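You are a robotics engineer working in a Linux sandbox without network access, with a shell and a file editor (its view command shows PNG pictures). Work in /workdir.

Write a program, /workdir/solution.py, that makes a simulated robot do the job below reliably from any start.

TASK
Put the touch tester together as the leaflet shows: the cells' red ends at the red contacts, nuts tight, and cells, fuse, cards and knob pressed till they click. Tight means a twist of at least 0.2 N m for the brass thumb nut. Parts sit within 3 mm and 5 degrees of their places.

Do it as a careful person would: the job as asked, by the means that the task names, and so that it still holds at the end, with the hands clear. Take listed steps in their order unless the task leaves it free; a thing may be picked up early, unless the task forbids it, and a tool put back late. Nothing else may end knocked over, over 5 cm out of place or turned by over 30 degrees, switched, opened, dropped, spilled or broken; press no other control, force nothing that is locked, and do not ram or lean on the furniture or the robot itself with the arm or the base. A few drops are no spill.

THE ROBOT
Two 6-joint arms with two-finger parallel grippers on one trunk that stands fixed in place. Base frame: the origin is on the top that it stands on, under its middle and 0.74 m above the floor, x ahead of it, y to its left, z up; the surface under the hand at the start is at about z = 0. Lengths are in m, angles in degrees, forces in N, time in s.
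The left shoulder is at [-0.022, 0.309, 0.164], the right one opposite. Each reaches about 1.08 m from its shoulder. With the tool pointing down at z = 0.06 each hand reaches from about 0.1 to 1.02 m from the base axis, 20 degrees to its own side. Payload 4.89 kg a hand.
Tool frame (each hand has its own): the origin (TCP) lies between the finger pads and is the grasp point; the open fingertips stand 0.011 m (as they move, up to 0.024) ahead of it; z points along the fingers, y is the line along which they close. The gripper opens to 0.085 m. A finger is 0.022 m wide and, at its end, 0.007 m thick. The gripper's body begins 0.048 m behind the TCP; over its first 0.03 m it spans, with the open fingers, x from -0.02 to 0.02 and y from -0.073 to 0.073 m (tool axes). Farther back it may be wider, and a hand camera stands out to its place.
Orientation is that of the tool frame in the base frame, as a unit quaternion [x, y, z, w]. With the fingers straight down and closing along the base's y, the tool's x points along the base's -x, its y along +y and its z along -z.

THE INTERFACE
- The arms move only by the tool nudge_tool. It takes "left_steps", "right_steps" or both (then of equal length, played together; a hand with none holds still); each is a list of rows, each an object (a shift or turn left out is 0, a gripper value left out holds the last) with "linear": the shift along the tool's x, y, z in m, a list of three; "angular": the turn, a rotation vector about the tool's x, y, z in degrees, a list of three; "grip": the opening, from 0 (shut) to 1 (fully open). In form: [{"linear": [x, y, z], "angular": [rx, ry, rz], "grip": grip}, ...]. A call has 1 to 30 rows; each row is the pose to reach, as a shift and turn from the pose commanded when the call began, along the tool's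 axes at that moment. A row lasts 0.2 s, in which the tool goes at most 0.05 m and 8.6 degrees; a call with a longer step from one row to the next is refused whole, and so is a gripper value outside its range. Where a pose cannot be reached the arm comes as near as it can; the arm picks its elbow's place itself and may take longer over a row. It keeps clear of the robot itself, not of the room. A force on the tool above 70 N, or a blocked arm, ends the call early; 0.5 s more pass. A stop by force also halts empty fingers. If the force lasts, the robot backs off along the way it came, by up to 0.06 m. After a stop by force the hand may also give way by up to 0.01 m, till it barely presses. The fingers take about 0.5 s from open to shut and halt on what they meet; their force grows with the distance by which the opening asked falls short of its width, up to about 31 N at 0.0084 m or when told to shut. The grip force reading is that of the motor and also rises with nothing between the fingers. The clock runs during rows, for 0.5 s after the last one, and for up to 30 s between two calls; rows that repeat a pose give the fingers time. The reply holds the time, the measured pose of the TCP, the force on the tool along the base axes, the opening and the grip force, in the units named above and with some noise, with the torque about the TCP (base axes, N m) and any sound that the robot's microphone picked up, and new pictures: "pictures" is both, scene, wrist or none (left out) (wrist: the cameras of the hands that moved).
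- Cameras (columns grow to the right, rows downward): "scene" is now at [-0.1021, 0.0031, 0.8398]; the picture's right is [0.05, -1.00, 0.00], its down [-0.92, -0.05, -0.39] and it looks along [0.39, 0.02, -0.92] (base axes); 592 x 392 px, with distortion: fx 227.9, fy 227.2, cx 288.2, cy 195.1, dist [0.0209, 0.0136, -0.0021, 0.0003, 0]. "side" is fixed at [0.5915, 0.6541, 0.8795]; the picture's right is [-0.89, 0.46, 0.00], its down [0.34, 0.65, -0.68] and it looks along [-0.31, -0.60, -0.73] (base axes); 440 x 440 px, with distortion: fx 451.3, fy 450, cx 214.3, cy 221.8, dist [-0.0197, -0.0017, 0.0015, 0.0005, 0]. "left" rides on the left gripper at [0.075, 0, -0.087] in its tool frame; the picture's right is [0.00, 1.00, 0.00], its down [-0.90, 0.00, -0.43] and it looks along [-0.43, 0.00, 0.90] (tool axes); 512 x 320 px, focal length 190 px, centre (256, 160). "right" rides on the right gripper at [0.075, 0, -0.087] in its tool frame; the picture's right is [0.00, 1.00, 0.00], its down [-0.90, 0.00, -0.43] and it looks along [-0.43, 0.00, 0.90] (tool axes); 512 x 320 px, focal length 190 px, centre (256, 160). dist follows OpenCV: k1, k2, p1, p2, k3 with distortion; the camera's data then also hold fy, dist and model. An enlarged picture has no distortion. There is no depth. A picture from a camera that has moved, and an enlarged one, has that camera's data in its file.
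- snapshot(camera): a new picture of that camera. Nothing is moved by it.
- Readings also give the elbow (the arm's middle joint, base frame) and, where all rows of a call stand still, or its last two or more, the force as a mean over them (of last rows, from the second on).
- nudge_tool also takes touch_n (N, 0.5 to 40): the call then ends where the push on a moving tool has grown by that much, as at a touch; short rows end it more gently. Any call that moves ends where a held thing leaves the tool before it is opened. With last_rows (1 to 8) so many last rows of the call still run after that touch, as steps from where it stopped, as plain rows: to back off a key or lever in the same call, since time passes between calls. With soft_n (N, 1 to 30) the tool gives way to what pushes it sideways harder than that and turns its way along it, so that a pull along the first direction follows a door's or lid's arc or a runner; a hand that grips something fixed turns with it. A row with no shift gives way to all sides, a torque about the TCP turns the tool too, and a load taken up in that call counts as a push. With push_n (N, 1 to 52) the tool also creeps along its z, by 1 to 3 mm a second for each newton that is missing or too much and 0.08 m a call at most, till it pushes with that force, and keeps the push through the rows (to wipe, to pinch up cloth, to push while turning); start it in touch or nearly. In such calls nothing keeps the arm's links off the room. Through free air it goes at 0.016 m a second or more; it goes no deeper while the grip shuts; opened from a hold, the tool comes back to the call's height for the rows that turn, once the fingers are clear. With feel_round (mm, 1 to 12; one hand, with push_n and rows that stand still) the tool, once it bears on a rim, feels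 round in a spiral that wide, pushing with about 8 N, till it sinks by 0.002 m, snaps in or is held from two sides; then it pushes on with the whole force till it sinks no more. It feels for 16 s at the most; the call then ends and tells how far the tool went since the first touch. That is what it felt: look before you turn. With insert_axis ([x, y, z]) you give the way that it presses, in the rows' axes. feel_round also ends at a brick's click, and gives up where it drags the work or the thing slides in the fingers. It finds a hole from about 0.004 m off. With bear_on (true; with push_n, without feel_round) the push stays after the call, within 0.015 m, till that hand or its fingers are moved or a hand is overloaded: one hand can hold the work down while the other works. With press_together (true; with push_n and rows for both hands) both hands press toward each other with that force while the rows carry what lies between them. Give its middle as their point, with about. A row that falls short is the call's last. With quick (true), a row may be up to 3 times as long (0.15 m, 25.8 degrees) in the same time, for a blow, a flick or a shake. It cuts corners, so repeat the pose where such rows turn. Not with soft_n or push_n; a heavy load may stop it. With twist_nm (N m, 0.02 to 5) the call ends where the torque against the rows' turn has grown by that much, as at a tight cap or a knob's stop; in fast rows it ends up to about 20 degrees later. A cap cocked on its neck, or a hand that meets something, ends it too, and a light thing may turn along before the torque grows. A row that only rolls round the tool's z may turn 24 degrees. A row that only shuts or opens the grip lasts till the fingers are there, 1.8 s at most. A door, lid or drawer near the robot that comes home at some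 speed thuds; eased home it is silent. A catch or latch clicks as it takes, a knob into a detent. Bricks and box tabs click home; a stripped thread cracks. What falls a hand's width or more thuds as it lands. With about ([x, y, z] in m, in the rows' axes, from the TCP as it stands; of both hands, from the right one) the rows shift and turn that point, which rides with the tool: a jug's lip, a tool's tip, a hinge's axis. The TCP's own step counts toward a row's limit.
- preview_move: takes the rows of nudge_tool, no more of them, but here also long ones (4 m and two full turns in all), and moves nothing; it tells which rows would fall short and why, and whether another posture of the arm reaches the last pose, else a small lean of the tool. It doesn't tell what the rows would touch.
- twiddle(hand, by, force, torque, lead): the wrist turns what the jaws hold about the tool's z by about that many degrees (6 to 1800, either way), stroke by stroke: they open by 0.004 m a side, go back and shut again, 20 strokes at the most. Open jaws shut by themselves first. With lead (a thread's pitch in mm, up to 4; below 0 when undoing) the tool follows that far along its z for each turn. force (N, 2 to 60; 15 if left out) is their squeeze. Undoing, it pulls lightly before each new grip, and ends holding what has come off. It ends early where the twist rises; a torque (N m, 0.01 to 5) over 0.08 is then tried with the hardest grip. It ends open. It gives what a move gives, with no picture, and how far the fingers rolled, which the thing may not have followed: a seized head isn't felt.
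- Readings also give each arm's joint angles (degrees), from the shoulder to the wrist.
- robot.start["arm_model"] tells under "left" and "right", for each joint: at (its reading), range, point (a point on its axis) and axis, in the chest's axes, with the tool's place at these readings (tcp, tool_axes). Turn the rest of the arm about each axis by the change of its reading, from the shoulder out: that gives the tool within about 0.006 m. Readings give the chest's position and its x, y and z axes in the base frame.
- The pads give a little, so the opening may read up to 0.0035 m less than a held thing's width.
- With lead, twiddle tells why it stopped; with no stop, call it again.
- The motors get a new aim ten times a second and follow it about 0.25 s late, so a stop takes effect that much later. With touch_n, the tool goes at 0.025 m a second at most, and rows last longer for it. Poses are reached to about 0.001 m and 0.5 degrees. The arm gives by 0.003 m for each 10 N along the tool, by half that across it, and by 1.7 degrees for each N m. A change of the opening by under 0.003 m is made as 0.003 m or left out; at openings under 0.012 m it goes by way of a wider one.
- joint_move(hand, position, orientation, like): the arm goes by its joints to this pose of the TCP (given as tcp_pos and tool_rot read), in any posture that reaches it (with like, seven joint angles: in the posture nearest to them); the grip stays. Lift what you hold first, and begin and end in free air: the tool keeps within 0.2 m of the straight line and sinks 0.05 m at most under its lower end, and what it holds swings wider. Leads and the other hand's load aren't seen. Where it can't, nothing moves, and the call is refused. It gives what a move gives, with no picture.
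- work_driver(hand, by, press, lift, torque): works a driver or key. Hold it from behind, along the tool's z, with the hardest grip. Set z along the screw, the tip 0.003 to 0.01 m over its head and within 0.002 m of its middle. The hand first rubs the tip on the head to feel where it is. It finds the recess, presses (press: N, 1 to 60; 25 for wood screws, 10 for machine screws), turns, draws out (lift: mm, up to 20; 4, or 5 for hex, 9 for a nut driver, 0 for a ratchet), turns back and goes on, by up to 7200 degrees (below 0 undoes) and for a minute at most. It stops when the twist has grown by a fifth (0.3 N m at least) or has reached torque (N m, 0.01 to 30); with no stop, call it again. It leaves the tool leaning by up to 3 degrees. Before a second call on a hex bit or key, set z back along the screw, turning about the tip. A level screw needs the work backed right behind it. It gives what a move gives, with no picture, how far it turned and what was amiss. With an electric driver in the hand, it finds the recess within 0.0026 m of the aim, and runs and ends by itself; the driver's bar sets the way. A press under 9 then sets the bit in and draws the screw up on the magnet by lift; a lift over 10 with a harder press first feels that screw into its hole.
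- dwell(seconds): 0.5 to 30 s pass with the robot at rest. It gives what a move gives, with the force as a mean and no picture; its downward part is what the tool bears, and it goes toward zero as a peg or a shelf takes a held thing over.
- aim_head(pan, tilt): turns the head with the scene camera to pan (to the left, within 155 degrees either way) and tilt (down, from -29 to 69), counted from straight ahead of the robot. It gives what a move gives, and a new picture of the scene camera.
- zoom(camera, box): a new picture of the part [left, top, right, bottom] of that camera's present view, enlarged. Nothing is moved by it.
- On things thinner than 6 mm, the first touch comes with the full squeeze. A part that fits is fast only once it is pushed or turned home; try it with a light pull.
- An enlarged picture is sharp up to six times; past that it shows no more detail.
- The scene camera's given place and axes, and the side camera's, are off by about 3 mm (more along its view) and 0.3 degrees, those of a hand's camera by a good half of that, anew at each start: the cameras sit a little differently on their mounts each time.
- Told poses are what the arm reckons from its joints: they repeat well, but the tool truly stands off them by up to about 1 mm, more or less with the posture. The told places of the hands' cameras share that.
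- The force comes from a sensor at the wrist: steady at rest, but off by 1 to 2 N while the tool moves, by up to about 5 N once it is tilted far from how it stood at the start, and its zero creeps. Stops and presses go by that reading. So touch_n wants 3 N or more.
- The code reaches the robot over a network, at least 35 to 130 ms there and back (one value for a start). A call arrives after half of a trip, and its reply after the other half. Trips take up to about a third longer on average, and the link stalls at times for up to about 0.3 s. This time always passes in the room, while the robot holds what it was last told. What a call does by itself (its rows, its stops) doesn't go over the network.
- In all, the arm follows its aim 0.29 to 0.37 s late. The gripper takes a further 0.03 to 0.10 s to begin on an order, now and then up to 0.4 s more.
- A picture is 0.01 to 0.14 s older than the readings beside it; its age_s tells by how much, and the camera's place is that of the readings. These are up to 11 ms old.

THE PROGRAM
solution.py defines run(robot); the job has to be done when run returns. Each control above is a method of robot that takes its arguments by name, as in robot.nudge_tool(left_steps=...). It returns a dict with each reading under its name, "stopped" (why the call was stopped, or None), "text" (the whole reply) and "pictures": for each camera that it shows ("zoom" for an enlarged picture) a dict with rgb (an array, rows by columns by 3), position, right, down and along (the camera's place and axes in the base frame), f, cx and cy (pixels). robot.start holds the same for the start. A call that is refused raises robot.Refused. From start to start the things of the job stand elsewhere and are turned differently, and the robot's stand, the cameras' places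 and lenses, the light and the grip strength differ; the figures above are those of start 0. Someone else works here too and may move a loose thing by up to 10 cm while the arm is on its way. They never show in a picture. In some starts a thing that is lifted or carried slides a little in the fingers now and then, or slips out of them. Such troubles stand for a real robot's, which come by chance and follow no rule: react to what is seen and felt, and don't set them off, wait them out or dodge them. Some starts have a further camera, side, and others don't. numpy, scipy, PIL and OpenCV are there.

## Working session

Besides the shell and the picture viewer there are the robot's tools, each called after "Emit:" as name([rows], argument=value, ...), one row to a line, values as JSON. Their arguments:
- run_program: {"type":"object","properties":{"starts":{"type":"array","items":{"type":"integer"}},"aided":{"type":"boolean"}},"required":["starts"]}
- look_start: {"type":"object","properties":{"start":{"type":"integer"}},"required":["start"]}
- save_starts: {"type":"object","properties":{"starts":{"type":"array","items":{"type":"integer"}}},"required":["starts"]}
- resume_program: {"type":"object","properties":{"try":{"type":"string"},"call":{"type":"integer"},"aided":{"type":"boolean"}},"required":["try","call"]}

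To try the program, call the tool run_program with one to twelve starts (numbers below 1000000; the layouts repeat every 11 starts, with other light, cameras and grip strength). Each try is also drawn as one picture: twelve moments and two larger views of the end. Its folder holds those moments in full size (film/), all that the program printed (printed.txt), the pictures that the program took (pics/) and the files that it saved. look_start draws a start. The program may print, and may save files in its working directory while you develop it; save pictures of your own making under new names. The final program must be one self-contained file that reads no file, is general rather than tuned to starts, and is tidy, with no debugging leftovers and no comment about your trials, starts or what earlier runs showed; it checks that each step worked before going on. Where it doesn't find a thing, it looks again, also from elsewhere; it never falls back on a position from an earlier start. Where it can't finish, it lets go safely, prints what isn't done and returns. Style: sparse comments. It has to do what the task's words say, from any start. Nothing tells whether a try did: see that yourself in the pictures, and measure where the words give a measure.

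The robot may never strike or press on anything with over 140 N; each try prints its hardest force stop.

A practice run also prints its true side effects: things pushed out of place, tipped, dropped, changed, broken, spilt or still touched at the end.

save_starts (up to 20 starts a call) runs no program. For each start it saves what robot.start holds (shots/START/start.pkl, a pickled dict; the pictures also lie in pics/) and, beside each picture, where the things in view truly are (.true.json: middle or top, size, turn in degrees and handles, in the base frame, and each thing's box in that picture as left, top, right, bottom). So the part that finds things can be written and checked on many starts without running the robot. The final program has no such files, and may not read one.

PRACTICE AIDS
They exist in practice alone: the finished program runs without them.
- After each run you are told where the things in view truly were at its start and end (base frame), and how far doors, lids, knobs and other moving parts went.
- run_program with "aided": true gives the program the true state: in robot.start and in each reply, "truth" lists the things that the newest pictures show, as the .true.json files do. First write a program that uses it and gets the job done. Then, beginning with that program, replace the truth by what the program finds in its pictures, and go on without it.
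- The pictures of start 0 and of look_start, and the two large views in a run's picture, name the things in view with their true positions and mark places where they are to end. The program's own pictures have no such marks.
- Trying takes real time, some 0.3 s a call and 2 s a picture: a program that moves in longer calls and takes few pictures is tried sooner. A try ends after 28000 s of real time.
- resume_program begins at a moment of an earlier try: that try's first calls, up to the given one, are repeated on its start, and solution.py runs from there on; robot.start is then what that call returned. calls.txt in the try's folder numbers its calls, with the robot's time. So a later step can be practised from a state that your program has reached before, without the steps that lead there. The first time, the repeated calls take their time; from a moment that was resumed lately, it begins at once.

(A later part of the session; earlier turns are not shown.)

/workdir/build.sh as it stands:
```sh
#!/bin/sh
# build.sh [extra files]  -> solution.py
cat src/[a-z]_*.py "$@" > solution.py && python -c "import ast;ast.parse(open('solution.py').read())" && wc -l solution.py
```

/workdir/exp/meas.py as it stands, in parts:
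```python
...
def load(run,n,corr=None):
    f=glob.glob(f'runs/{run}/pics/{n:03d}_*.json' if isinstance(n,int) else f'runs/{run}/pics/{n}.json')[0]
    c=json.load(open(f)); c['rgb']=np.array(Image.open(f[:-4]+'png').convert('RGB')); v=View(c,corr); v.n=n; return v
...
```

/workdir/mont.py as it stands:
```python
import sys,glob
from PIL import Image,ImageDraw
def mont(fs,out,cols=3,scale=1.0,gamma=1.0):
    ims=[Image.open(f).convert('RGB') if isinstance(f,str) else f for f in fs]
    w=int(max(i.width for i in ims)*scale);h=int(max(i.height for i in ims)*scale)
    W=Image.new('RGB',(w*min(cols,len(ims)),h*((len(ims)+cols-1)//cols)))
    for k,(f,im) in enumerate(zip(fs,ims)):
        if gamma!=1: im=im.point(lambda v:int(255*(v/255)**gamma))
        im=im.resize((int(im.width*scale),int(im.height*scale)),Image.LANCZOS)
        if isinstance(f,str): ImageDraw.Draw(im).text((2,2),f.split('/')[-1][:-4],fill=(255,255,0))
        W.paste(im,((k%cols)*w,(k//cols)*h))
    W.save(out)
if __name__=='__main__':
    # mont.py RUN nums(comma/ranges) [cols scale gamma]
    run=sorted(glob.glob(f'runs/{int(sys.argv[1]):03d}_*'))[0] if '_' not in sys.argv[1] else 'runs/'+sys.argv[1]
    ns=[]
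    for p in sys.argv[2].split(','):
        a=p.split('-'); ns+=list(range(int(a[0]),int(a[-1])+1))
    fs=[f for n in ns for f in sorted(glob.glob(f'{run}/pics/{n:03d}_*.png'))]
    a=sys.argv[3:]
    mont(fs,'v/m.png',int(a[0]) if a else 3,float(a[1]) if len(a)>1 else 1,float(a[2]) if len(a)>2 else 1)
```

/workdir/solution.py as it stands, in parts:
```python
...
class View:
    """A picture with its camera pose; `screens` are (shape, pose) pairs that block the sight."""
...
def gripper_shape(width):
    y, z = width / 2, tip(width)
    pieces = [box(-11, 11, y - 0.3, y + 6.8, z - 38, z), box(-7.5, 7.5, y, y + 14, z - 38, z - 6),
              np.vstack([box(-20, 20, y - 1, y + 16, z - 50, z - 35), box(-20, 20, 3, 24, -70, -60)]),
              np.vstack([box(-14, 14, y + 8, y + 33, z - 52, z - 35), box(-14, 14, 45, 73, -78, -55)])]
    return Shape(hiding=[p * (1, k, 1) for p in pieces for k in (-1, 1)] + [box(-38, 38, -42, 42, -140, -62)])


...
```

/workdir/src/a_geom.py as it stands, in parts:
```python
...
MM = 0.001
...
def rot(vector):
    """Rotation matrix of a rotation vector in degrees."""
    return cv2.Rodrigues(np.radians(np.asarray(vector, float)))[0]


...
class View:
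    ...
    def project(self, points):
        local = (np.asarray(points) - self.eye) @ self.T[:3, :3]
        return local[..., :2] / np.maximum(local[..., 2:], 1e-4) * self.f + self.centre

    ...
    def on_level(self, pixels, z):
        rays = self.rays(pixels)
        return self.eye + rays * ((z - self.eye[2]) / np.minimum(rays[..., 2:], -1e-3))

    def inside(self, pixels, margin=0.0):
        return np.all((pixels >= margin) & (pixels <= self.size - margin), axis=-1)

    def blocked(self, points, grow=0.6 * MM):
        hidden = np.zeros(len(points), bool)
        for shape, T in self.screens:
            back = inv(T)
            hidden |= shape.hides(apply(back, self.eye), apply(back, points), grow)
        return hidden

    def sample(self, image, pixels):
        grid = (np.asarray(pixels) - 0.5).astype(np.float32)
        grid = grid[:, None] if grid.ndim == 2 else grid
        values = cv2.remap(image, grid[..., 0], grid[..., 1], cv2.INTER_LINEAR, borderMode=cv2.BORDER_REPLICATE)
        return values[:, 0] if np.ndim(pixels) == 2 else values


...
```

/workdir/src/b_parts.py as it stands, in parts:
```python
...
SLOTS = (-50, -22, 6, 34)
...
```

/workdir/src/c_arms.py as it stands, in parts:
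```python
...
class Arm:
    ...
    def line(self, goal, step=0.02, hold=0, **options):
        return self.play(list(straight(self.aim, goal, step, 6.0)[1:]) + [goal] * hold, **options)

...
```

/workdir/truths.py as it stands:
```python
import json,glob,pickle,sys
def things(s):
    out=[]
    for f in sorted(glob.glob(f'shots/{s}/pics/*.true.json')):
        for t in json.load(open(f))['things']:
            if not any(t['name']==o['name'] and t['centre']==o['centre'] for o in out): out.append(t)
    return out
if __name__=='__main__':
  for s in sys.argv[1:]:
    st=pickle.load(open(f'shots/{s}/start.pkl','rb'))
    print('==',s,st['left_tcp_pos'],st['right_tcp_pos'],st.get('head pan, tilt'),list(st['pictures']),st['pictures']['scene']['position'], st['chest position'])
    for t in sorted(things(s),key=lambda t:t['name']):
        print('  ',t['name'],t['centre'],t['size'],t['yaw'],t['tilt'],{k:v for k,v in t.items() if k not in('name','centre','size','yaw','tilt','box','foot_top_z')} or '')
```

View /workdir/v/m.png

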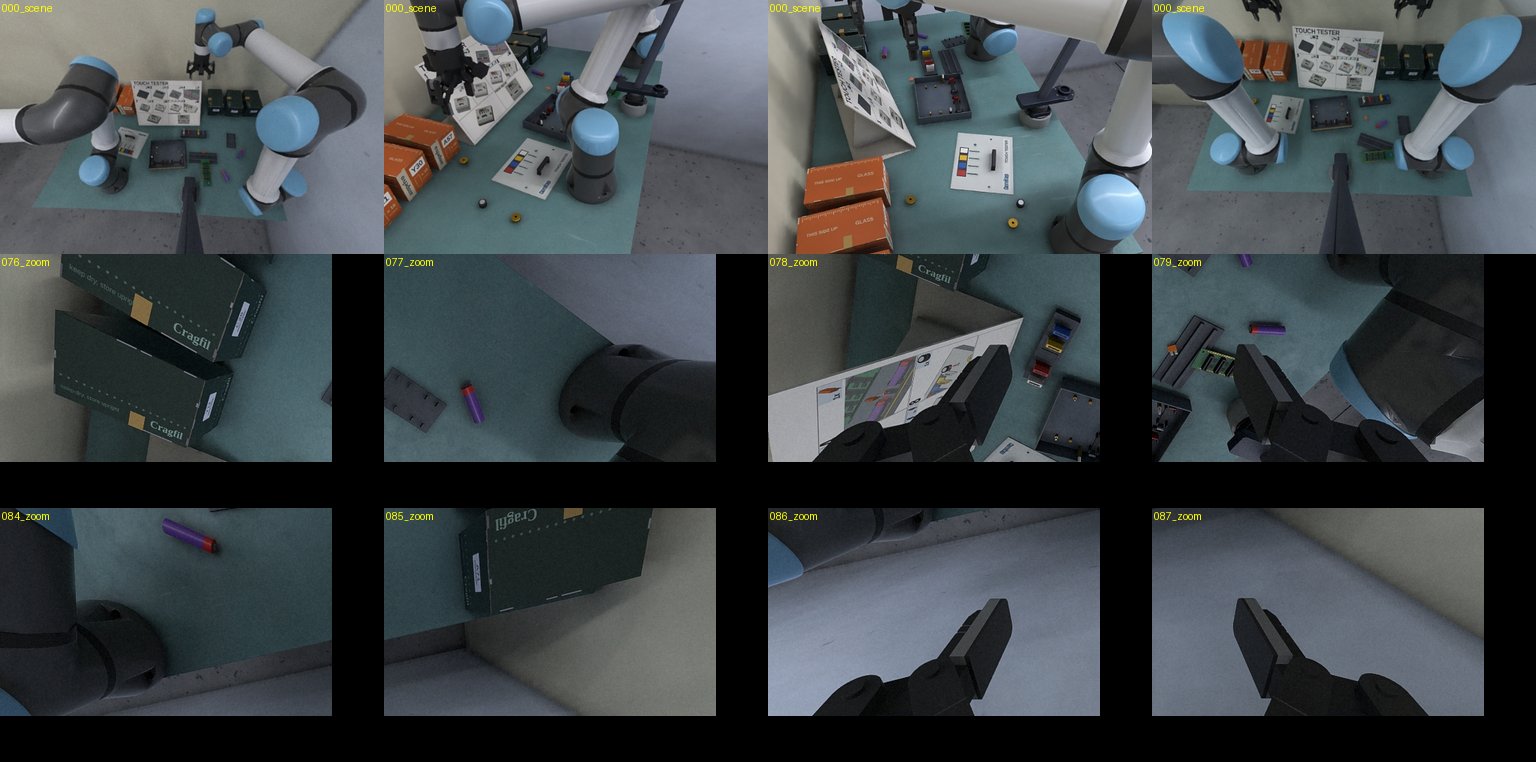

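View /workdir/runs/010_start7/film/11_82s.png

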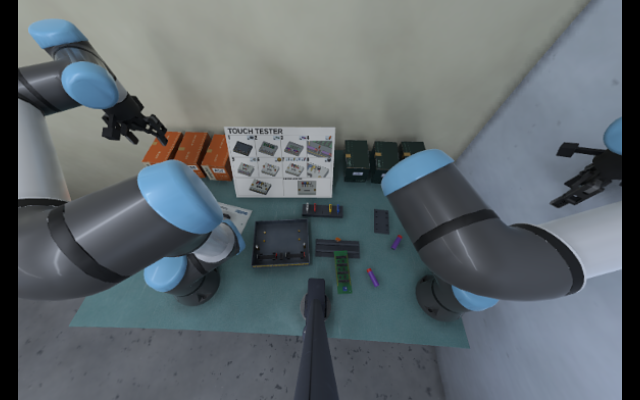

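```bash
cd /workdir
cat > exp/off.py <<'EOF'
import pickle,glob,sys,json,os,time
import numpy as np, cv2
src=''.join(open(f).read() for f in sorted(glob.glob('/workdir/src/[a-z]_*.py')))
exec(compile(src,'src','exec'))
def loadsurvey(d):
    log,truth=pickle.load(open(d+'/survey.pkl','rb'))
    views=[]
    for e in log:
        t=e['told']
        v=View(dict(rgb=e['rgb'],f=e['f'],cx=e['c'][0],cy=e['c'][1],position=t[:3,3],right=t[:3,0],down=t[:3,1],along=t[:3,2]))
        v.T=e['T']; v.tool=e['tool']; v.hand=e['hand']; v.poses=e['poses']; v.width=e['width']
        v.screens=[(gripper_shape(v.width),v.tool)]
        views.append(v)
    return views
def truth(s):
    sys.path.insert(0,'/workdir')
    from truths import things
    out=[]
    for k in (s%11,s%11+11):
        if k<20:
            for t in things(k):
                if not any(t['name']==o['name'] and np.allclose(t['centre'],o['centre'],atol=0.01) for o in out): out.append(t)
    return out
RUNS=sorted(d for d in glob.glob('/workdir/runs/0[01]*_start*') if os.path.exists(d+'/survey.pkl') and '008' not in d)
def startof(d): return int(d.split('start')[-1])
EOF
cat > exp/c1.py <<'EOF'
exec(open('/workdir/exp/off.py').read())
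import collections
S=collections.defaultdict(list)
for d in RUNS:
    views=loadsurvey(d); tr=truth(startof(d))
    for hand in ('left','right'):
        vs=[v for v in views if v.hand==hand]
        meds=[]
        for v in vs:
            px=v.rgb[::4,::4].reshape(-1,3).astype(float)
            m=(px[:,1]>px[:,0]*1.25)&(px[:,2]>px[:,0]*1.2)&(px[:,2]<px[:,1]*1.15)&(px[:,1]>45)
            meds.append(px[m])
        allm=np.vstack(meds); mat=np.median(allm,0)
        ch=np.log(allm[:,[0,2]]+4)-np.log(allm[:,[1]]+4)
        print(d[-10:],hand,mat,np.percentile(allm[:,1],[2,98]),np.median(ch,0).round(2),ch.std(0).round(3))
EOF
python exp/c1.py
```

```text
009_start5 left [67. 90. 98.] [ 51. 117.] [-0.27  0.08] [0.028 0.016]
009_start5 right [ 66.  91. 102.] [ 51.  120.2] [-0.3   0.11] [0.061 0.045]
010_start0 left [ 78. 107. 112.] [ 54. 155.] [-0.3   0.04] [0.053 0.033]
010_start0 right [72. 97. 99.] [ 47. 133.] [-0.28  0.01] [0.034 0.028]
010_start1 left [ 82. 113. 122.] [ 55. 158.] [-0.31  0.07] [0.037 0.018]
010_start1 right [ 71.  99. 106.] [ 49. 150.] [-0.3   0.06] [0.045 0.04 ]
10_start10 left [ 79. 102. 107.] [ 55. 128.] [-0.25  0.05] [0.023 0.016]
10_start10 right [ 76. 100. 105.] [ 49. 131.] [-0.26  0.05] [0.044 0.037]
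10_start14 left [ 83. 111. 114.] [ 57. 154.] [-0.27  0.03] [0.041 0.026]
10_start14 right [67. 90. 93.] [ 48. 127.] [-0.27  0.03] [0.036 0.033]
010_start2 left [ 80. 106. 109.] [ 59. 148.] [-0.26  0.03] [0.036 0.026]
010_start2 right [ 73. 100. 109.] [ 48. 143.] [-0.29  0.07] [0.041 0.039]
010_start4 left [ 82. 107. 104.] [ 66. 149.] [-0.25 -0.04] [0.045 0.053]
010_start4 right [72. 94. 91.] [ 56. 123.] [-0.25 -0.03] [0.031 0.036]
010_start6 left [ 69.  97. 101.] [ 53. 137.] [-0.32  0.05] [0.043 0.024]
010_start6 right [ 63.  92. 100.] [ 52. 131.] [-0.36  0.09] [0.053 0.035]
010_start8 left [ 82. 108. 112.] [ 60. 157.] [-0.25  0.04] [0.038 0.028]
010_start8 right [66. 89. 95.] [ 47. 125.] [-0.28  0.06] [0.037 0.036]
```

```bash
cd /workdir && cat > exp/c2.py <<'EOF'
exec(open('/workdir/exp/off.py').read())
from PIL import Image
from mont import mont
xs=np.arange(0.75,-0.15,-0.0025); ys=np.arange(0.9,-0.95,-0.0025)
G=np.stack(np.meshgrid(xs,ys,indexing='ij'),-1); P=np.concatenate([G,0*G[...,:1]],-1)
ims=[]
for d in RUNS:
    views=loadsurvey(d)
    best=np.zeros(P.shape[:2]); img=np.zeros(P.shape,np.uint8); free=np.zeros(P.shape[:2],bool)
    for v in views:
        px=v.project(P); ok=v.inside(px,1)&((P-v.eye)@v.T[:3,2]>0.05)
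        c=v.sample(v.rgb,px); f=c.astype(float)
        a=np.log(f[...,0]+4)-np.log(f[...,1]+4); b=np.log(f[...,2]+4)-np.log(f[...,1]+4)
        m=ok&(np.abs(a+0.28)<0.11)&(np.abs(b-0.05)<0.11)&(f[...,1]>45)
        free|=m
        r=P-v.eye; w=ok*(-r[...,2]/np.linalg.norm(r,axis=-1))+m
        img[w>best]=c[w>best]; best=np.maximum(best,w)
    img=np.clip(img*1.3,0,255).astype(np.uint8)
    for y in np.arange(-0.9,0.91,0.1): cv2.line(img,(int((0.9-y)/0.0025),350),(int((0.9-y)/0.0025),360),(255,255,0))
    cv2.putText(img,d[-7:],(5,15),0,0.5,(255,255,0))
    ims.append(Image.fromarray(img))
mont(ims[:8],'v/m.png',2,1.0)
EOF
python -c "import sys;sys.path.insert(0,'.');exec(open('exp/c2.py').read())" && echo ok
```

```text
ok
```

View /workdir/v/m.png

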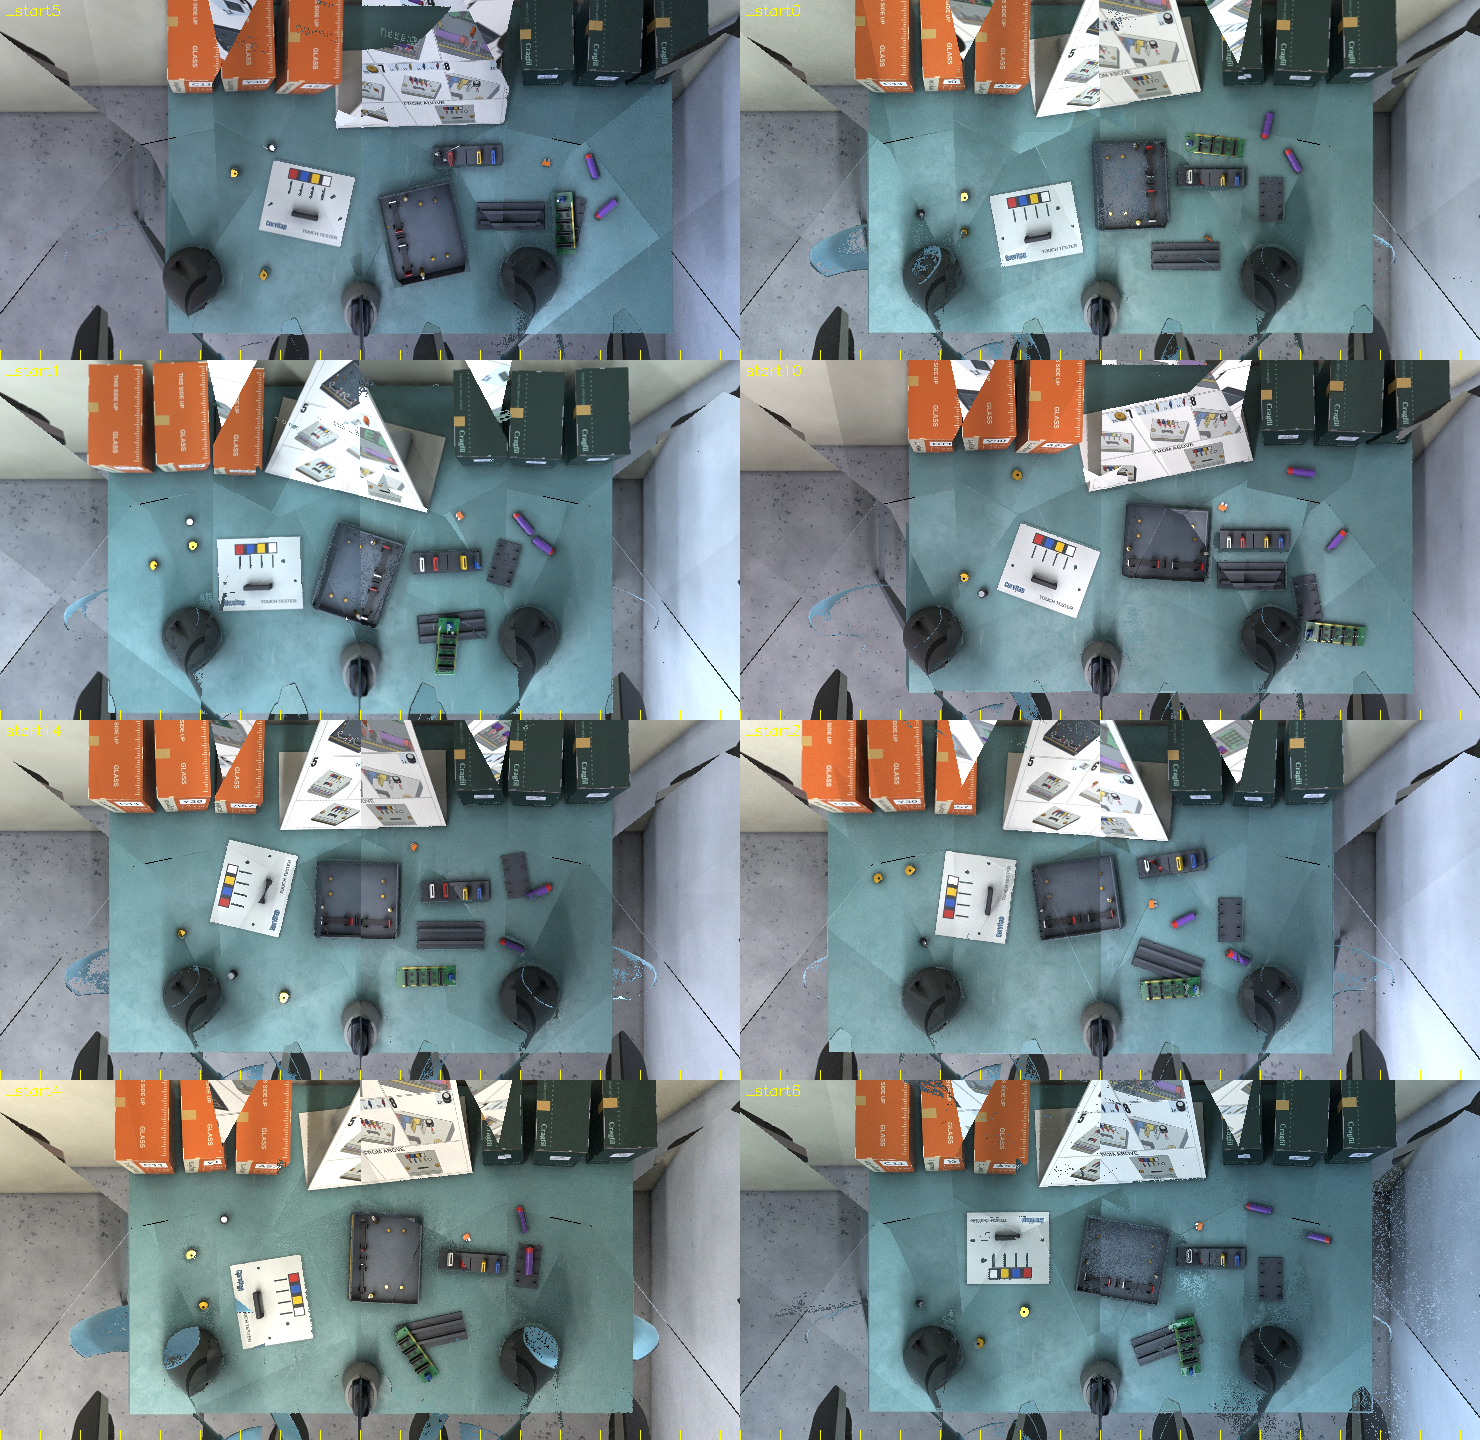

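```bash
cd /workdir && cat > exp/c3.py <<'EOF'
exec(open('/workdir/exp/off.py').read())
from PIL import Image
import collections
S=collections.defaultdict(list)
def matof(vs):
    px=np.vstack([v.rgb[::4,::4].reshape(-1,3) for v in vs]).astype(float)
    m=(px[:,1]>px[:,0]*1.2)&(px[:,2]>px[:,0]*1.15)&(px[:,2]<px[:,1]*1.15)&(px[:,1]>45)
    return np.median(px[m],0)
def loc(t,p):
    return np.array(t['centre'])*(1,1,0)+rot([0,0,t['yaw']])@(np.array(p)*MM)
for d in RUNS:
    views=loadsurvey(d); tr=truth(startof(d))
    mats={h:matof([v for v in views if v.hand==h]) for h in('left','right')}
    pts=[]
    for t in tr:
        n=t['name']
        if n=='tester cover': pts+=[('cov',loc(t,(80,-60,3))),('cov',loc(t,(-80,20,3)))]+[(c,loc(t,(x,63,3))) for c,x in zip(('lred','lblue','lyel','lwhite'),SLOTS)]+[('handle',loc(t,(0,-30,28)))]
        if n=='touch tester chassis': pts+=[('floor',loc(t,(0,10,8))),('floor',loc(t,(-30,40,8)))]
        if n=='cell' and t['tilt']<3: pts+=[('purple',loc(t,(-5,0,9))),('cred',loc(t,(26,0,9)))]
        if n=='fuse' and t['tilt']==90: pts+=[('fuse',loc(t,(4,0,4)))]
        if 'nut' in n: pts+=[('nut',loc(t,(8,0,13))),('nut',loc(t,(-8,0,13)))]
        if 'knob' in n: pts+=[('cap',loc(t,(0,0,16)))]
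        if 'model card' in n: pts+=[(n.split()[0],loc(t,(0,0,35)))]
        if n=='main board' and t['tilt']<2: pts+=[('board',loc(t,(-66,0,2))),('pot',loc(t,(60,0,8)))]
    for n,p in pts:
        for v in views:
            r=p-v.eye
            px=v.project(p[None])
            if r@v.T[:3,2]>0.1 and v.inside(px,2)[0] and not v.blocked(p[None])[0] and -r[2]/np.linalg.norm(r)>0.8:
                c=v.sample(v.rgb,px)[0]*np.array([75,101,105])/mats[v.hand]
                S[n].append(cv2.cvtColor(np.float32([[c]]),cv2.COLOR_RGB2HSV)[0,0])
for n,h in S.items():
    h=np.array(h); h[:,0]=np.where(h[:,0]>330,h[:,0]-360,h[:,0])
    q=np.percentile(h,[10,25,50,75,90],axis=0)
    print(f'{n:7s}{len(h):4d} H',q[:,0].round(),'S',q[:,1].round(2),'V',q[:,2].round())
EOF
python exp/c3.py; for s in 7 9; do grep -n "" runs/010_start$s/calls.txt | tail -2; done; python - <<'EOF'
import json,glob
for f in ['runs/010_start7/pics/084_zoom.json','runs/010_start7/pics/085_zoom.json']:
    print(json.load(open(f)))
EOF
```

```text
floor    53 H [209. 211. 212. 215. 218.] S [0.18 0.19 0.21 0.24 0.26] V [ 78.  85.  97. 105. 111.]
board     8 H [143. 144. 146. 183. 228.] S [0.24 0.28 0.32 0.52 0.62] V [ 11.  45.  85. 103. 127.]
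pot       7 H [212. 214. 218. 220. 222.] S [0.58 0.65 0.67 0.69 0.77] V [ 48.  52.  76. 106. 121.]
cov      46 H [183. 190. 193. 198. 201.] S [0.05 0.06 0.06 0.07 0.07] V [156. 162. 173. 188. 195.]
lred     32 H [0. 0. 1. 1. 2.] S [0.6  0.61 0.63 0.64 0.65] V [139. 140. 146. 157. 160.]
lblue    27 H [221. 221. 222. 222. 223.] S [0.64 0.64 0.66 0.67 0.67] V [142. 145. 152. 160. 165.]
lyel     26 H [47. 47. 47. 48. 48.] S [0.72 0.73 0.74 0.75 0.76] V [167. 172. 179. 192. 194.]
lwhite   25 H [175. 179. 185. 191. 203.] S [0.02 0.02 0.03 0.04 0.05] V [177. 183. 190. 205. 209.]
handle   26 H [211. 214. 219. 225. 228.] S [0.08 0.09 0.11 0.12 0.12] V [50. 54. 57. 62. 66.]
fuse     16 H [ 15.  20.  28. 202. 222.] S [0.02 0.06 0.18 0.44 0.5 ] V [ 67.  85. 114. 150. 176.]
nut      85 H [43. 43. 44. 46. 54.] S [0.56 0.67 0.7  0.72 0.74] V [101. 122. 148. 198. 235.]
cap      22 H [206. 210. 212. 214. 217.] S [0.06 0.09 0.1  0.11 0.17] V [ 88. 128. 156. 213. 225.]
red      24 H [-7. -1.  0.  1.  2.] S [0.34 0.45 0.61 0.72 0.75] V [ 71.  83. 114. 138. 149.]
blue     19 H [220. 221. 223. 223. 228.] S [0.31 0.39 0.57 0.63 0.72] V [ 77.  89. 108. 143. 152.]
yellow   19 H [41. 45. 46. 47. 48.] S [0.37 0.49 0.64 0.75 0.8 ] V [ 71.  97. 130. 156. 177.]
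white    26 H [160. 187. 200. 226. 274.] S [0.02 0.02 0.04 0.05 0.08] V [ 70.  83. 139. 176. 191.]
77:77 79.9 s preview_move
78:78 81.9 s nudge_tool
77:77 80.0 s preview_move
78:78 82.1 s nudge_tool
{'position': [0.4179, -0.419, 0.4182], 'right': [0.9776, -0.2105, 0.0021], 'down': [-0.1908, -0.882, 0.431], 'along': [-0.0889, -0.4217, -0.9023], 'f': 380.7, 'cx': 512.0, 'cy': 320.0, 'age_s': 0.03}
{'position': [0.4179, -0.4191, 0.4181], 'right': [0.9776, -0.2103, 0.0019], 'down': [-0.1906, -0.8821, 0.431], 'along': [-0.089, -0.4216, -0.9024], 'f': 380.7, 'cx': 0.0, 'cy': 320.0, 'age_s': 0.04}
```

```bash
cd /workdir && cat > /tmp/w.py <<'EOF'
exec(open('/workdir/exp/off.py').read())
from PIL import Image
def vw(f):
    j=json.load(open(f+'.json')); j['rgb']=np.array(Image.open(f+'.png').convert('RGB')); return View(j)
v=vw('runs/010_start7/pics/085_zoom')
print('floor corner',v.on_level([[123,175]],-0.74),'mat edge',v.on_level([[0,198],[110,175]],0))
for s in (7,9):
    print(json.load(open(sorted(glob.glob(f'runs/010_start{s}/pics/*.json'))[-1]))['position'])
print(np.unique([round(t['centre'][1],2) for t in truth(7) if 'carton' in t['name']]))
EOF
python /tmp/w.py; grep -l "rest\|holder" shots/*/pics/*.true.json | wc -l; python truths.py $(seq 0 19) | grep "rest\|holder" | sort | uniq | head -20; python truths.py 0 11 7 18| grep -i "fuse\|=="
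```

```text
floor corner [[ 0.74327226 -0.5860371  -0.74      ]] mat edge [[ 0.40668699 -0.47494815  0.        ]
 [ 0.52226571 -0.47654745  0.        ]]
[0.4179, -0.419, 0.418]
[0.4182, -0.4187, 0.4175]
[-0.15  0.46  0.59]
12
   cell rest [0.362, -0.388, 0.007] [0.06, 0.11, 0.013] -81.0 0 
   slotted card holder [0.304, -0.382, 0.009] [0.17, 0.05, 0.018] -91.0 0 
   slotted card holder [0.372, -0.013, 0.009] [0.17, 0.05, 0.018] -90.0 0 
== 0 [0.4723, -0.049, 0.2756] [0.5049, -0.5736, 0.3373] [3.1, 67.1] ['scene', 'right', 'left', 'side'] [-0.1021  0.0031  0.8398] [0.0, -0.0, 0.1641]
== 11 [0.4732, 0.0394, 0.3] [0.4832, -0.6077, 0.3377] [4.6, 67.3] ['scene', 'right', 'left', 'side'] [-0.1024  0.0046  0.8396] [-0.0001, 0.0, 0.164]
   fuse [0.158, -0.266, 0.01] [0.005, 0.019, 0.02] -22.0 180 
== 7 [0.1593, 0.7791, 0.313] [0.5605, -0.0301, 0.3163] [3.0, 58.3] ['scene', 'right', 'left', 'side'] [-0.0915  0.0035  0.8496] [-0.0, -0.0, 0.164]
   fuse [0.247, -0.076, 0.008] [0.005, 0.019, 0.02] 0.0 111 
== 18 [0.5485, 0.5619, 0.3134] [0.5615, 0.0001, 0.3078] [19.1, 66.5] ['scene', 'right', 'left', 'side'] [-0.1044  0.0192  0.8405] [0.0, 0.0001, 0.1639]
   fuse [0.247, -0.076, 0.008] [0.005, 0.019, 0.02] 0.0 111 
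```

```bash
cd /workdir && python mont.py 010_start7 84,85 2 1 0.7
```

```text
(no output)
```

View /workdir/v/m.png

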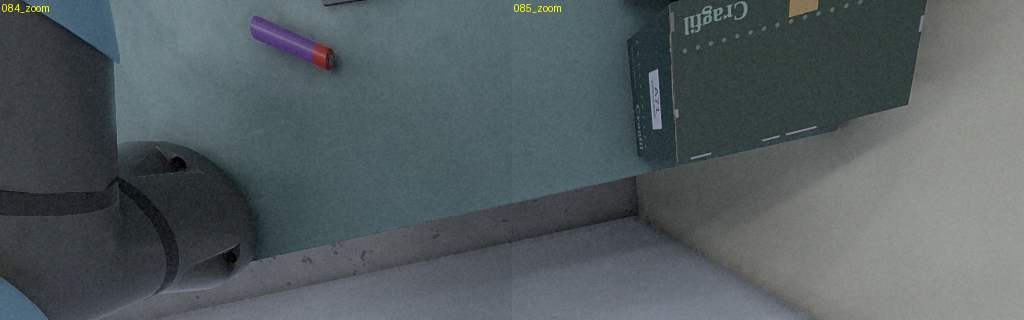

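```bash
cd /workdir && sed -i 's/\[\[123,175\]\]/[[125,215],[0,243]]/' /tmp/w.py && python /tmp/w.py | head -3; python - <<'EOF'
import pickle
for s in range(20):
    st=pickle.load(open(f'shots/{s}/start.pkl','rb')); print(s,st['left_tcp_pos'],st['right_tcp_pos'],st['left_tool_rot'],st['right_tool_rot'])
EOF
```

```text
floor corner [[ 0.7408157  -0.6998563  -0.74      ]
 [ 0.35887748 -0.70377571 -0.74      ]] mat edge [[ 0.40668699 -0.47494815  0.        ]
 [ 0.52226571 -0.47654745  0.        ]]
0 [0.4723, -0.049, 0.2756] [0.5049, -0.5736, 0.3373] [-0.001, 1.0, 0.0, 0.0] [0.0, 1.0, 0.0, 0.001]
1 [0.6419, 0.0833, 0.2534] [0.5205, -0.4501, 0.3201] [0.0, 1.0, 0.0, 0.0] [0.0, 1.0, 0.0, 0.0]
2 [0.6345, 0.3355, 0.2934] [0.6452, -0.2839, 0.3066] [0.0, 1.0, 0.0, 0.0] [0.0, 1.0, 0.0, 0.0]
3 [0.5603, 0.0301, 0.337] [0.4545, -0.4121, 0.3163] [-0.001, 1.0, 0.0, 0.0] [0.0, 1.0, -0.001, 0.0]
4 [0.5564, 0.0723, 0.322] [0.5663, -0.5254, 0.2473] [-0.001, 1.0, 0.0, 0.0] [0.0, 1.0, 0.0, 0.001]
5 [0.5541, -0.0904, 0.2681] [0.5369, -0.5872, 0.2738] [-0.001, 1.0, 0.0, 0.001] [0.0, 1.0, 0.0, 0.001]
6 [0.4701, -0.0641, 0.277] [0.5113, -0.4857, 0.3163] [-0.001, 1.0, 0.001, 0.0] [-0.001, 1.0, 0.0, 0.0]
7 [0.1593, 0.7791, 0.313] [0.5605, -0.0301, 0.3163] [0.002, 1.0, 0.001, -0.001] [0.0, 1.0, 0.0, 0.0]
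8 [0.5524, 0.0981, 0.2715] [0.5445, -0.4052, 0.3261] [-0.001, 1.0, 0.0, 0.0] [-0.001, 1.0, -0.001, 0.0]
9 [0.3957, 0.4846, 0.2637] [0.5589, -0.0442, 0.3442] [0.001, 1.0, 0.001, 0.0] [0.001, 1.0, 0.0, 0.0]
10 [0.3871, -0.0407, 0.3326] [0.5129, -0.2822, 0.2717] [0.0, 1.0, 0.0, 0.001] [-0.001, 1.0, -0.001, -0.001]
11 [0.4732, 0.0394, 0.3] [0.4832, -0.6077, 0.3377] [-0.001, 1.0, 0.0, 0.0] [0.0, 1.0, 0.0, 0.0]
12 [0.6414, 0.0893, 0.2436] [0.5733, -0.4378, 0.3141] [0.001, 1.0, 0.0, 0.001] [0.0, 1.0, 0.0, 0.0]
13 [0.5536, 0.2264, 0.2546] [0.524, -0.1995, 0.2798] [0.0, 1.0, 0.0, 0.0] [0.0, 1.0, 0.001, -0.001]
14 [0.5571, 0.0673, 0.3215] [0.4945, -0.4714, 0.2466] [0.0, 1.0, 0.0, 0.0] [0.0, 1.0, 0.0, 0.0]
15 [0.5548, 0.0821, 0.3124] [0.5566, -0.4147, 0.2846] [0.0, 1.0, 0.0, 0.0] [0.0, 1.0, 0.0, 0.0]
16 [0.4743, -0.03, 0.2895] [0.4219, -0.4597, 0.2841] [-0.001, 1.0, 0.0, 0.0] [-0.001, 1.0, 0.0, 0.0]
17 [0.558, -0.0583, 0.3145] [0.4706, -0.5327, 0.2631] [0.0, 1.0, 0.0, 0.0] [0.0, 1.0, 0.0, 0.001]
18 [0.5485, 0.5619, 0.3134] [0.5615, 0.0001, 0.3078] [0.0, 1.0, 0.0, 0.0] [-0.001, 1.0, -0.001, 0.001]
19 [0.5576, 0.0606, 0.3255] [0.4818, -0.2865, 0.33] [0.0, 1.0, 0.0, 0.0] [0.0, 1.0, 0.001, 0.0]
```

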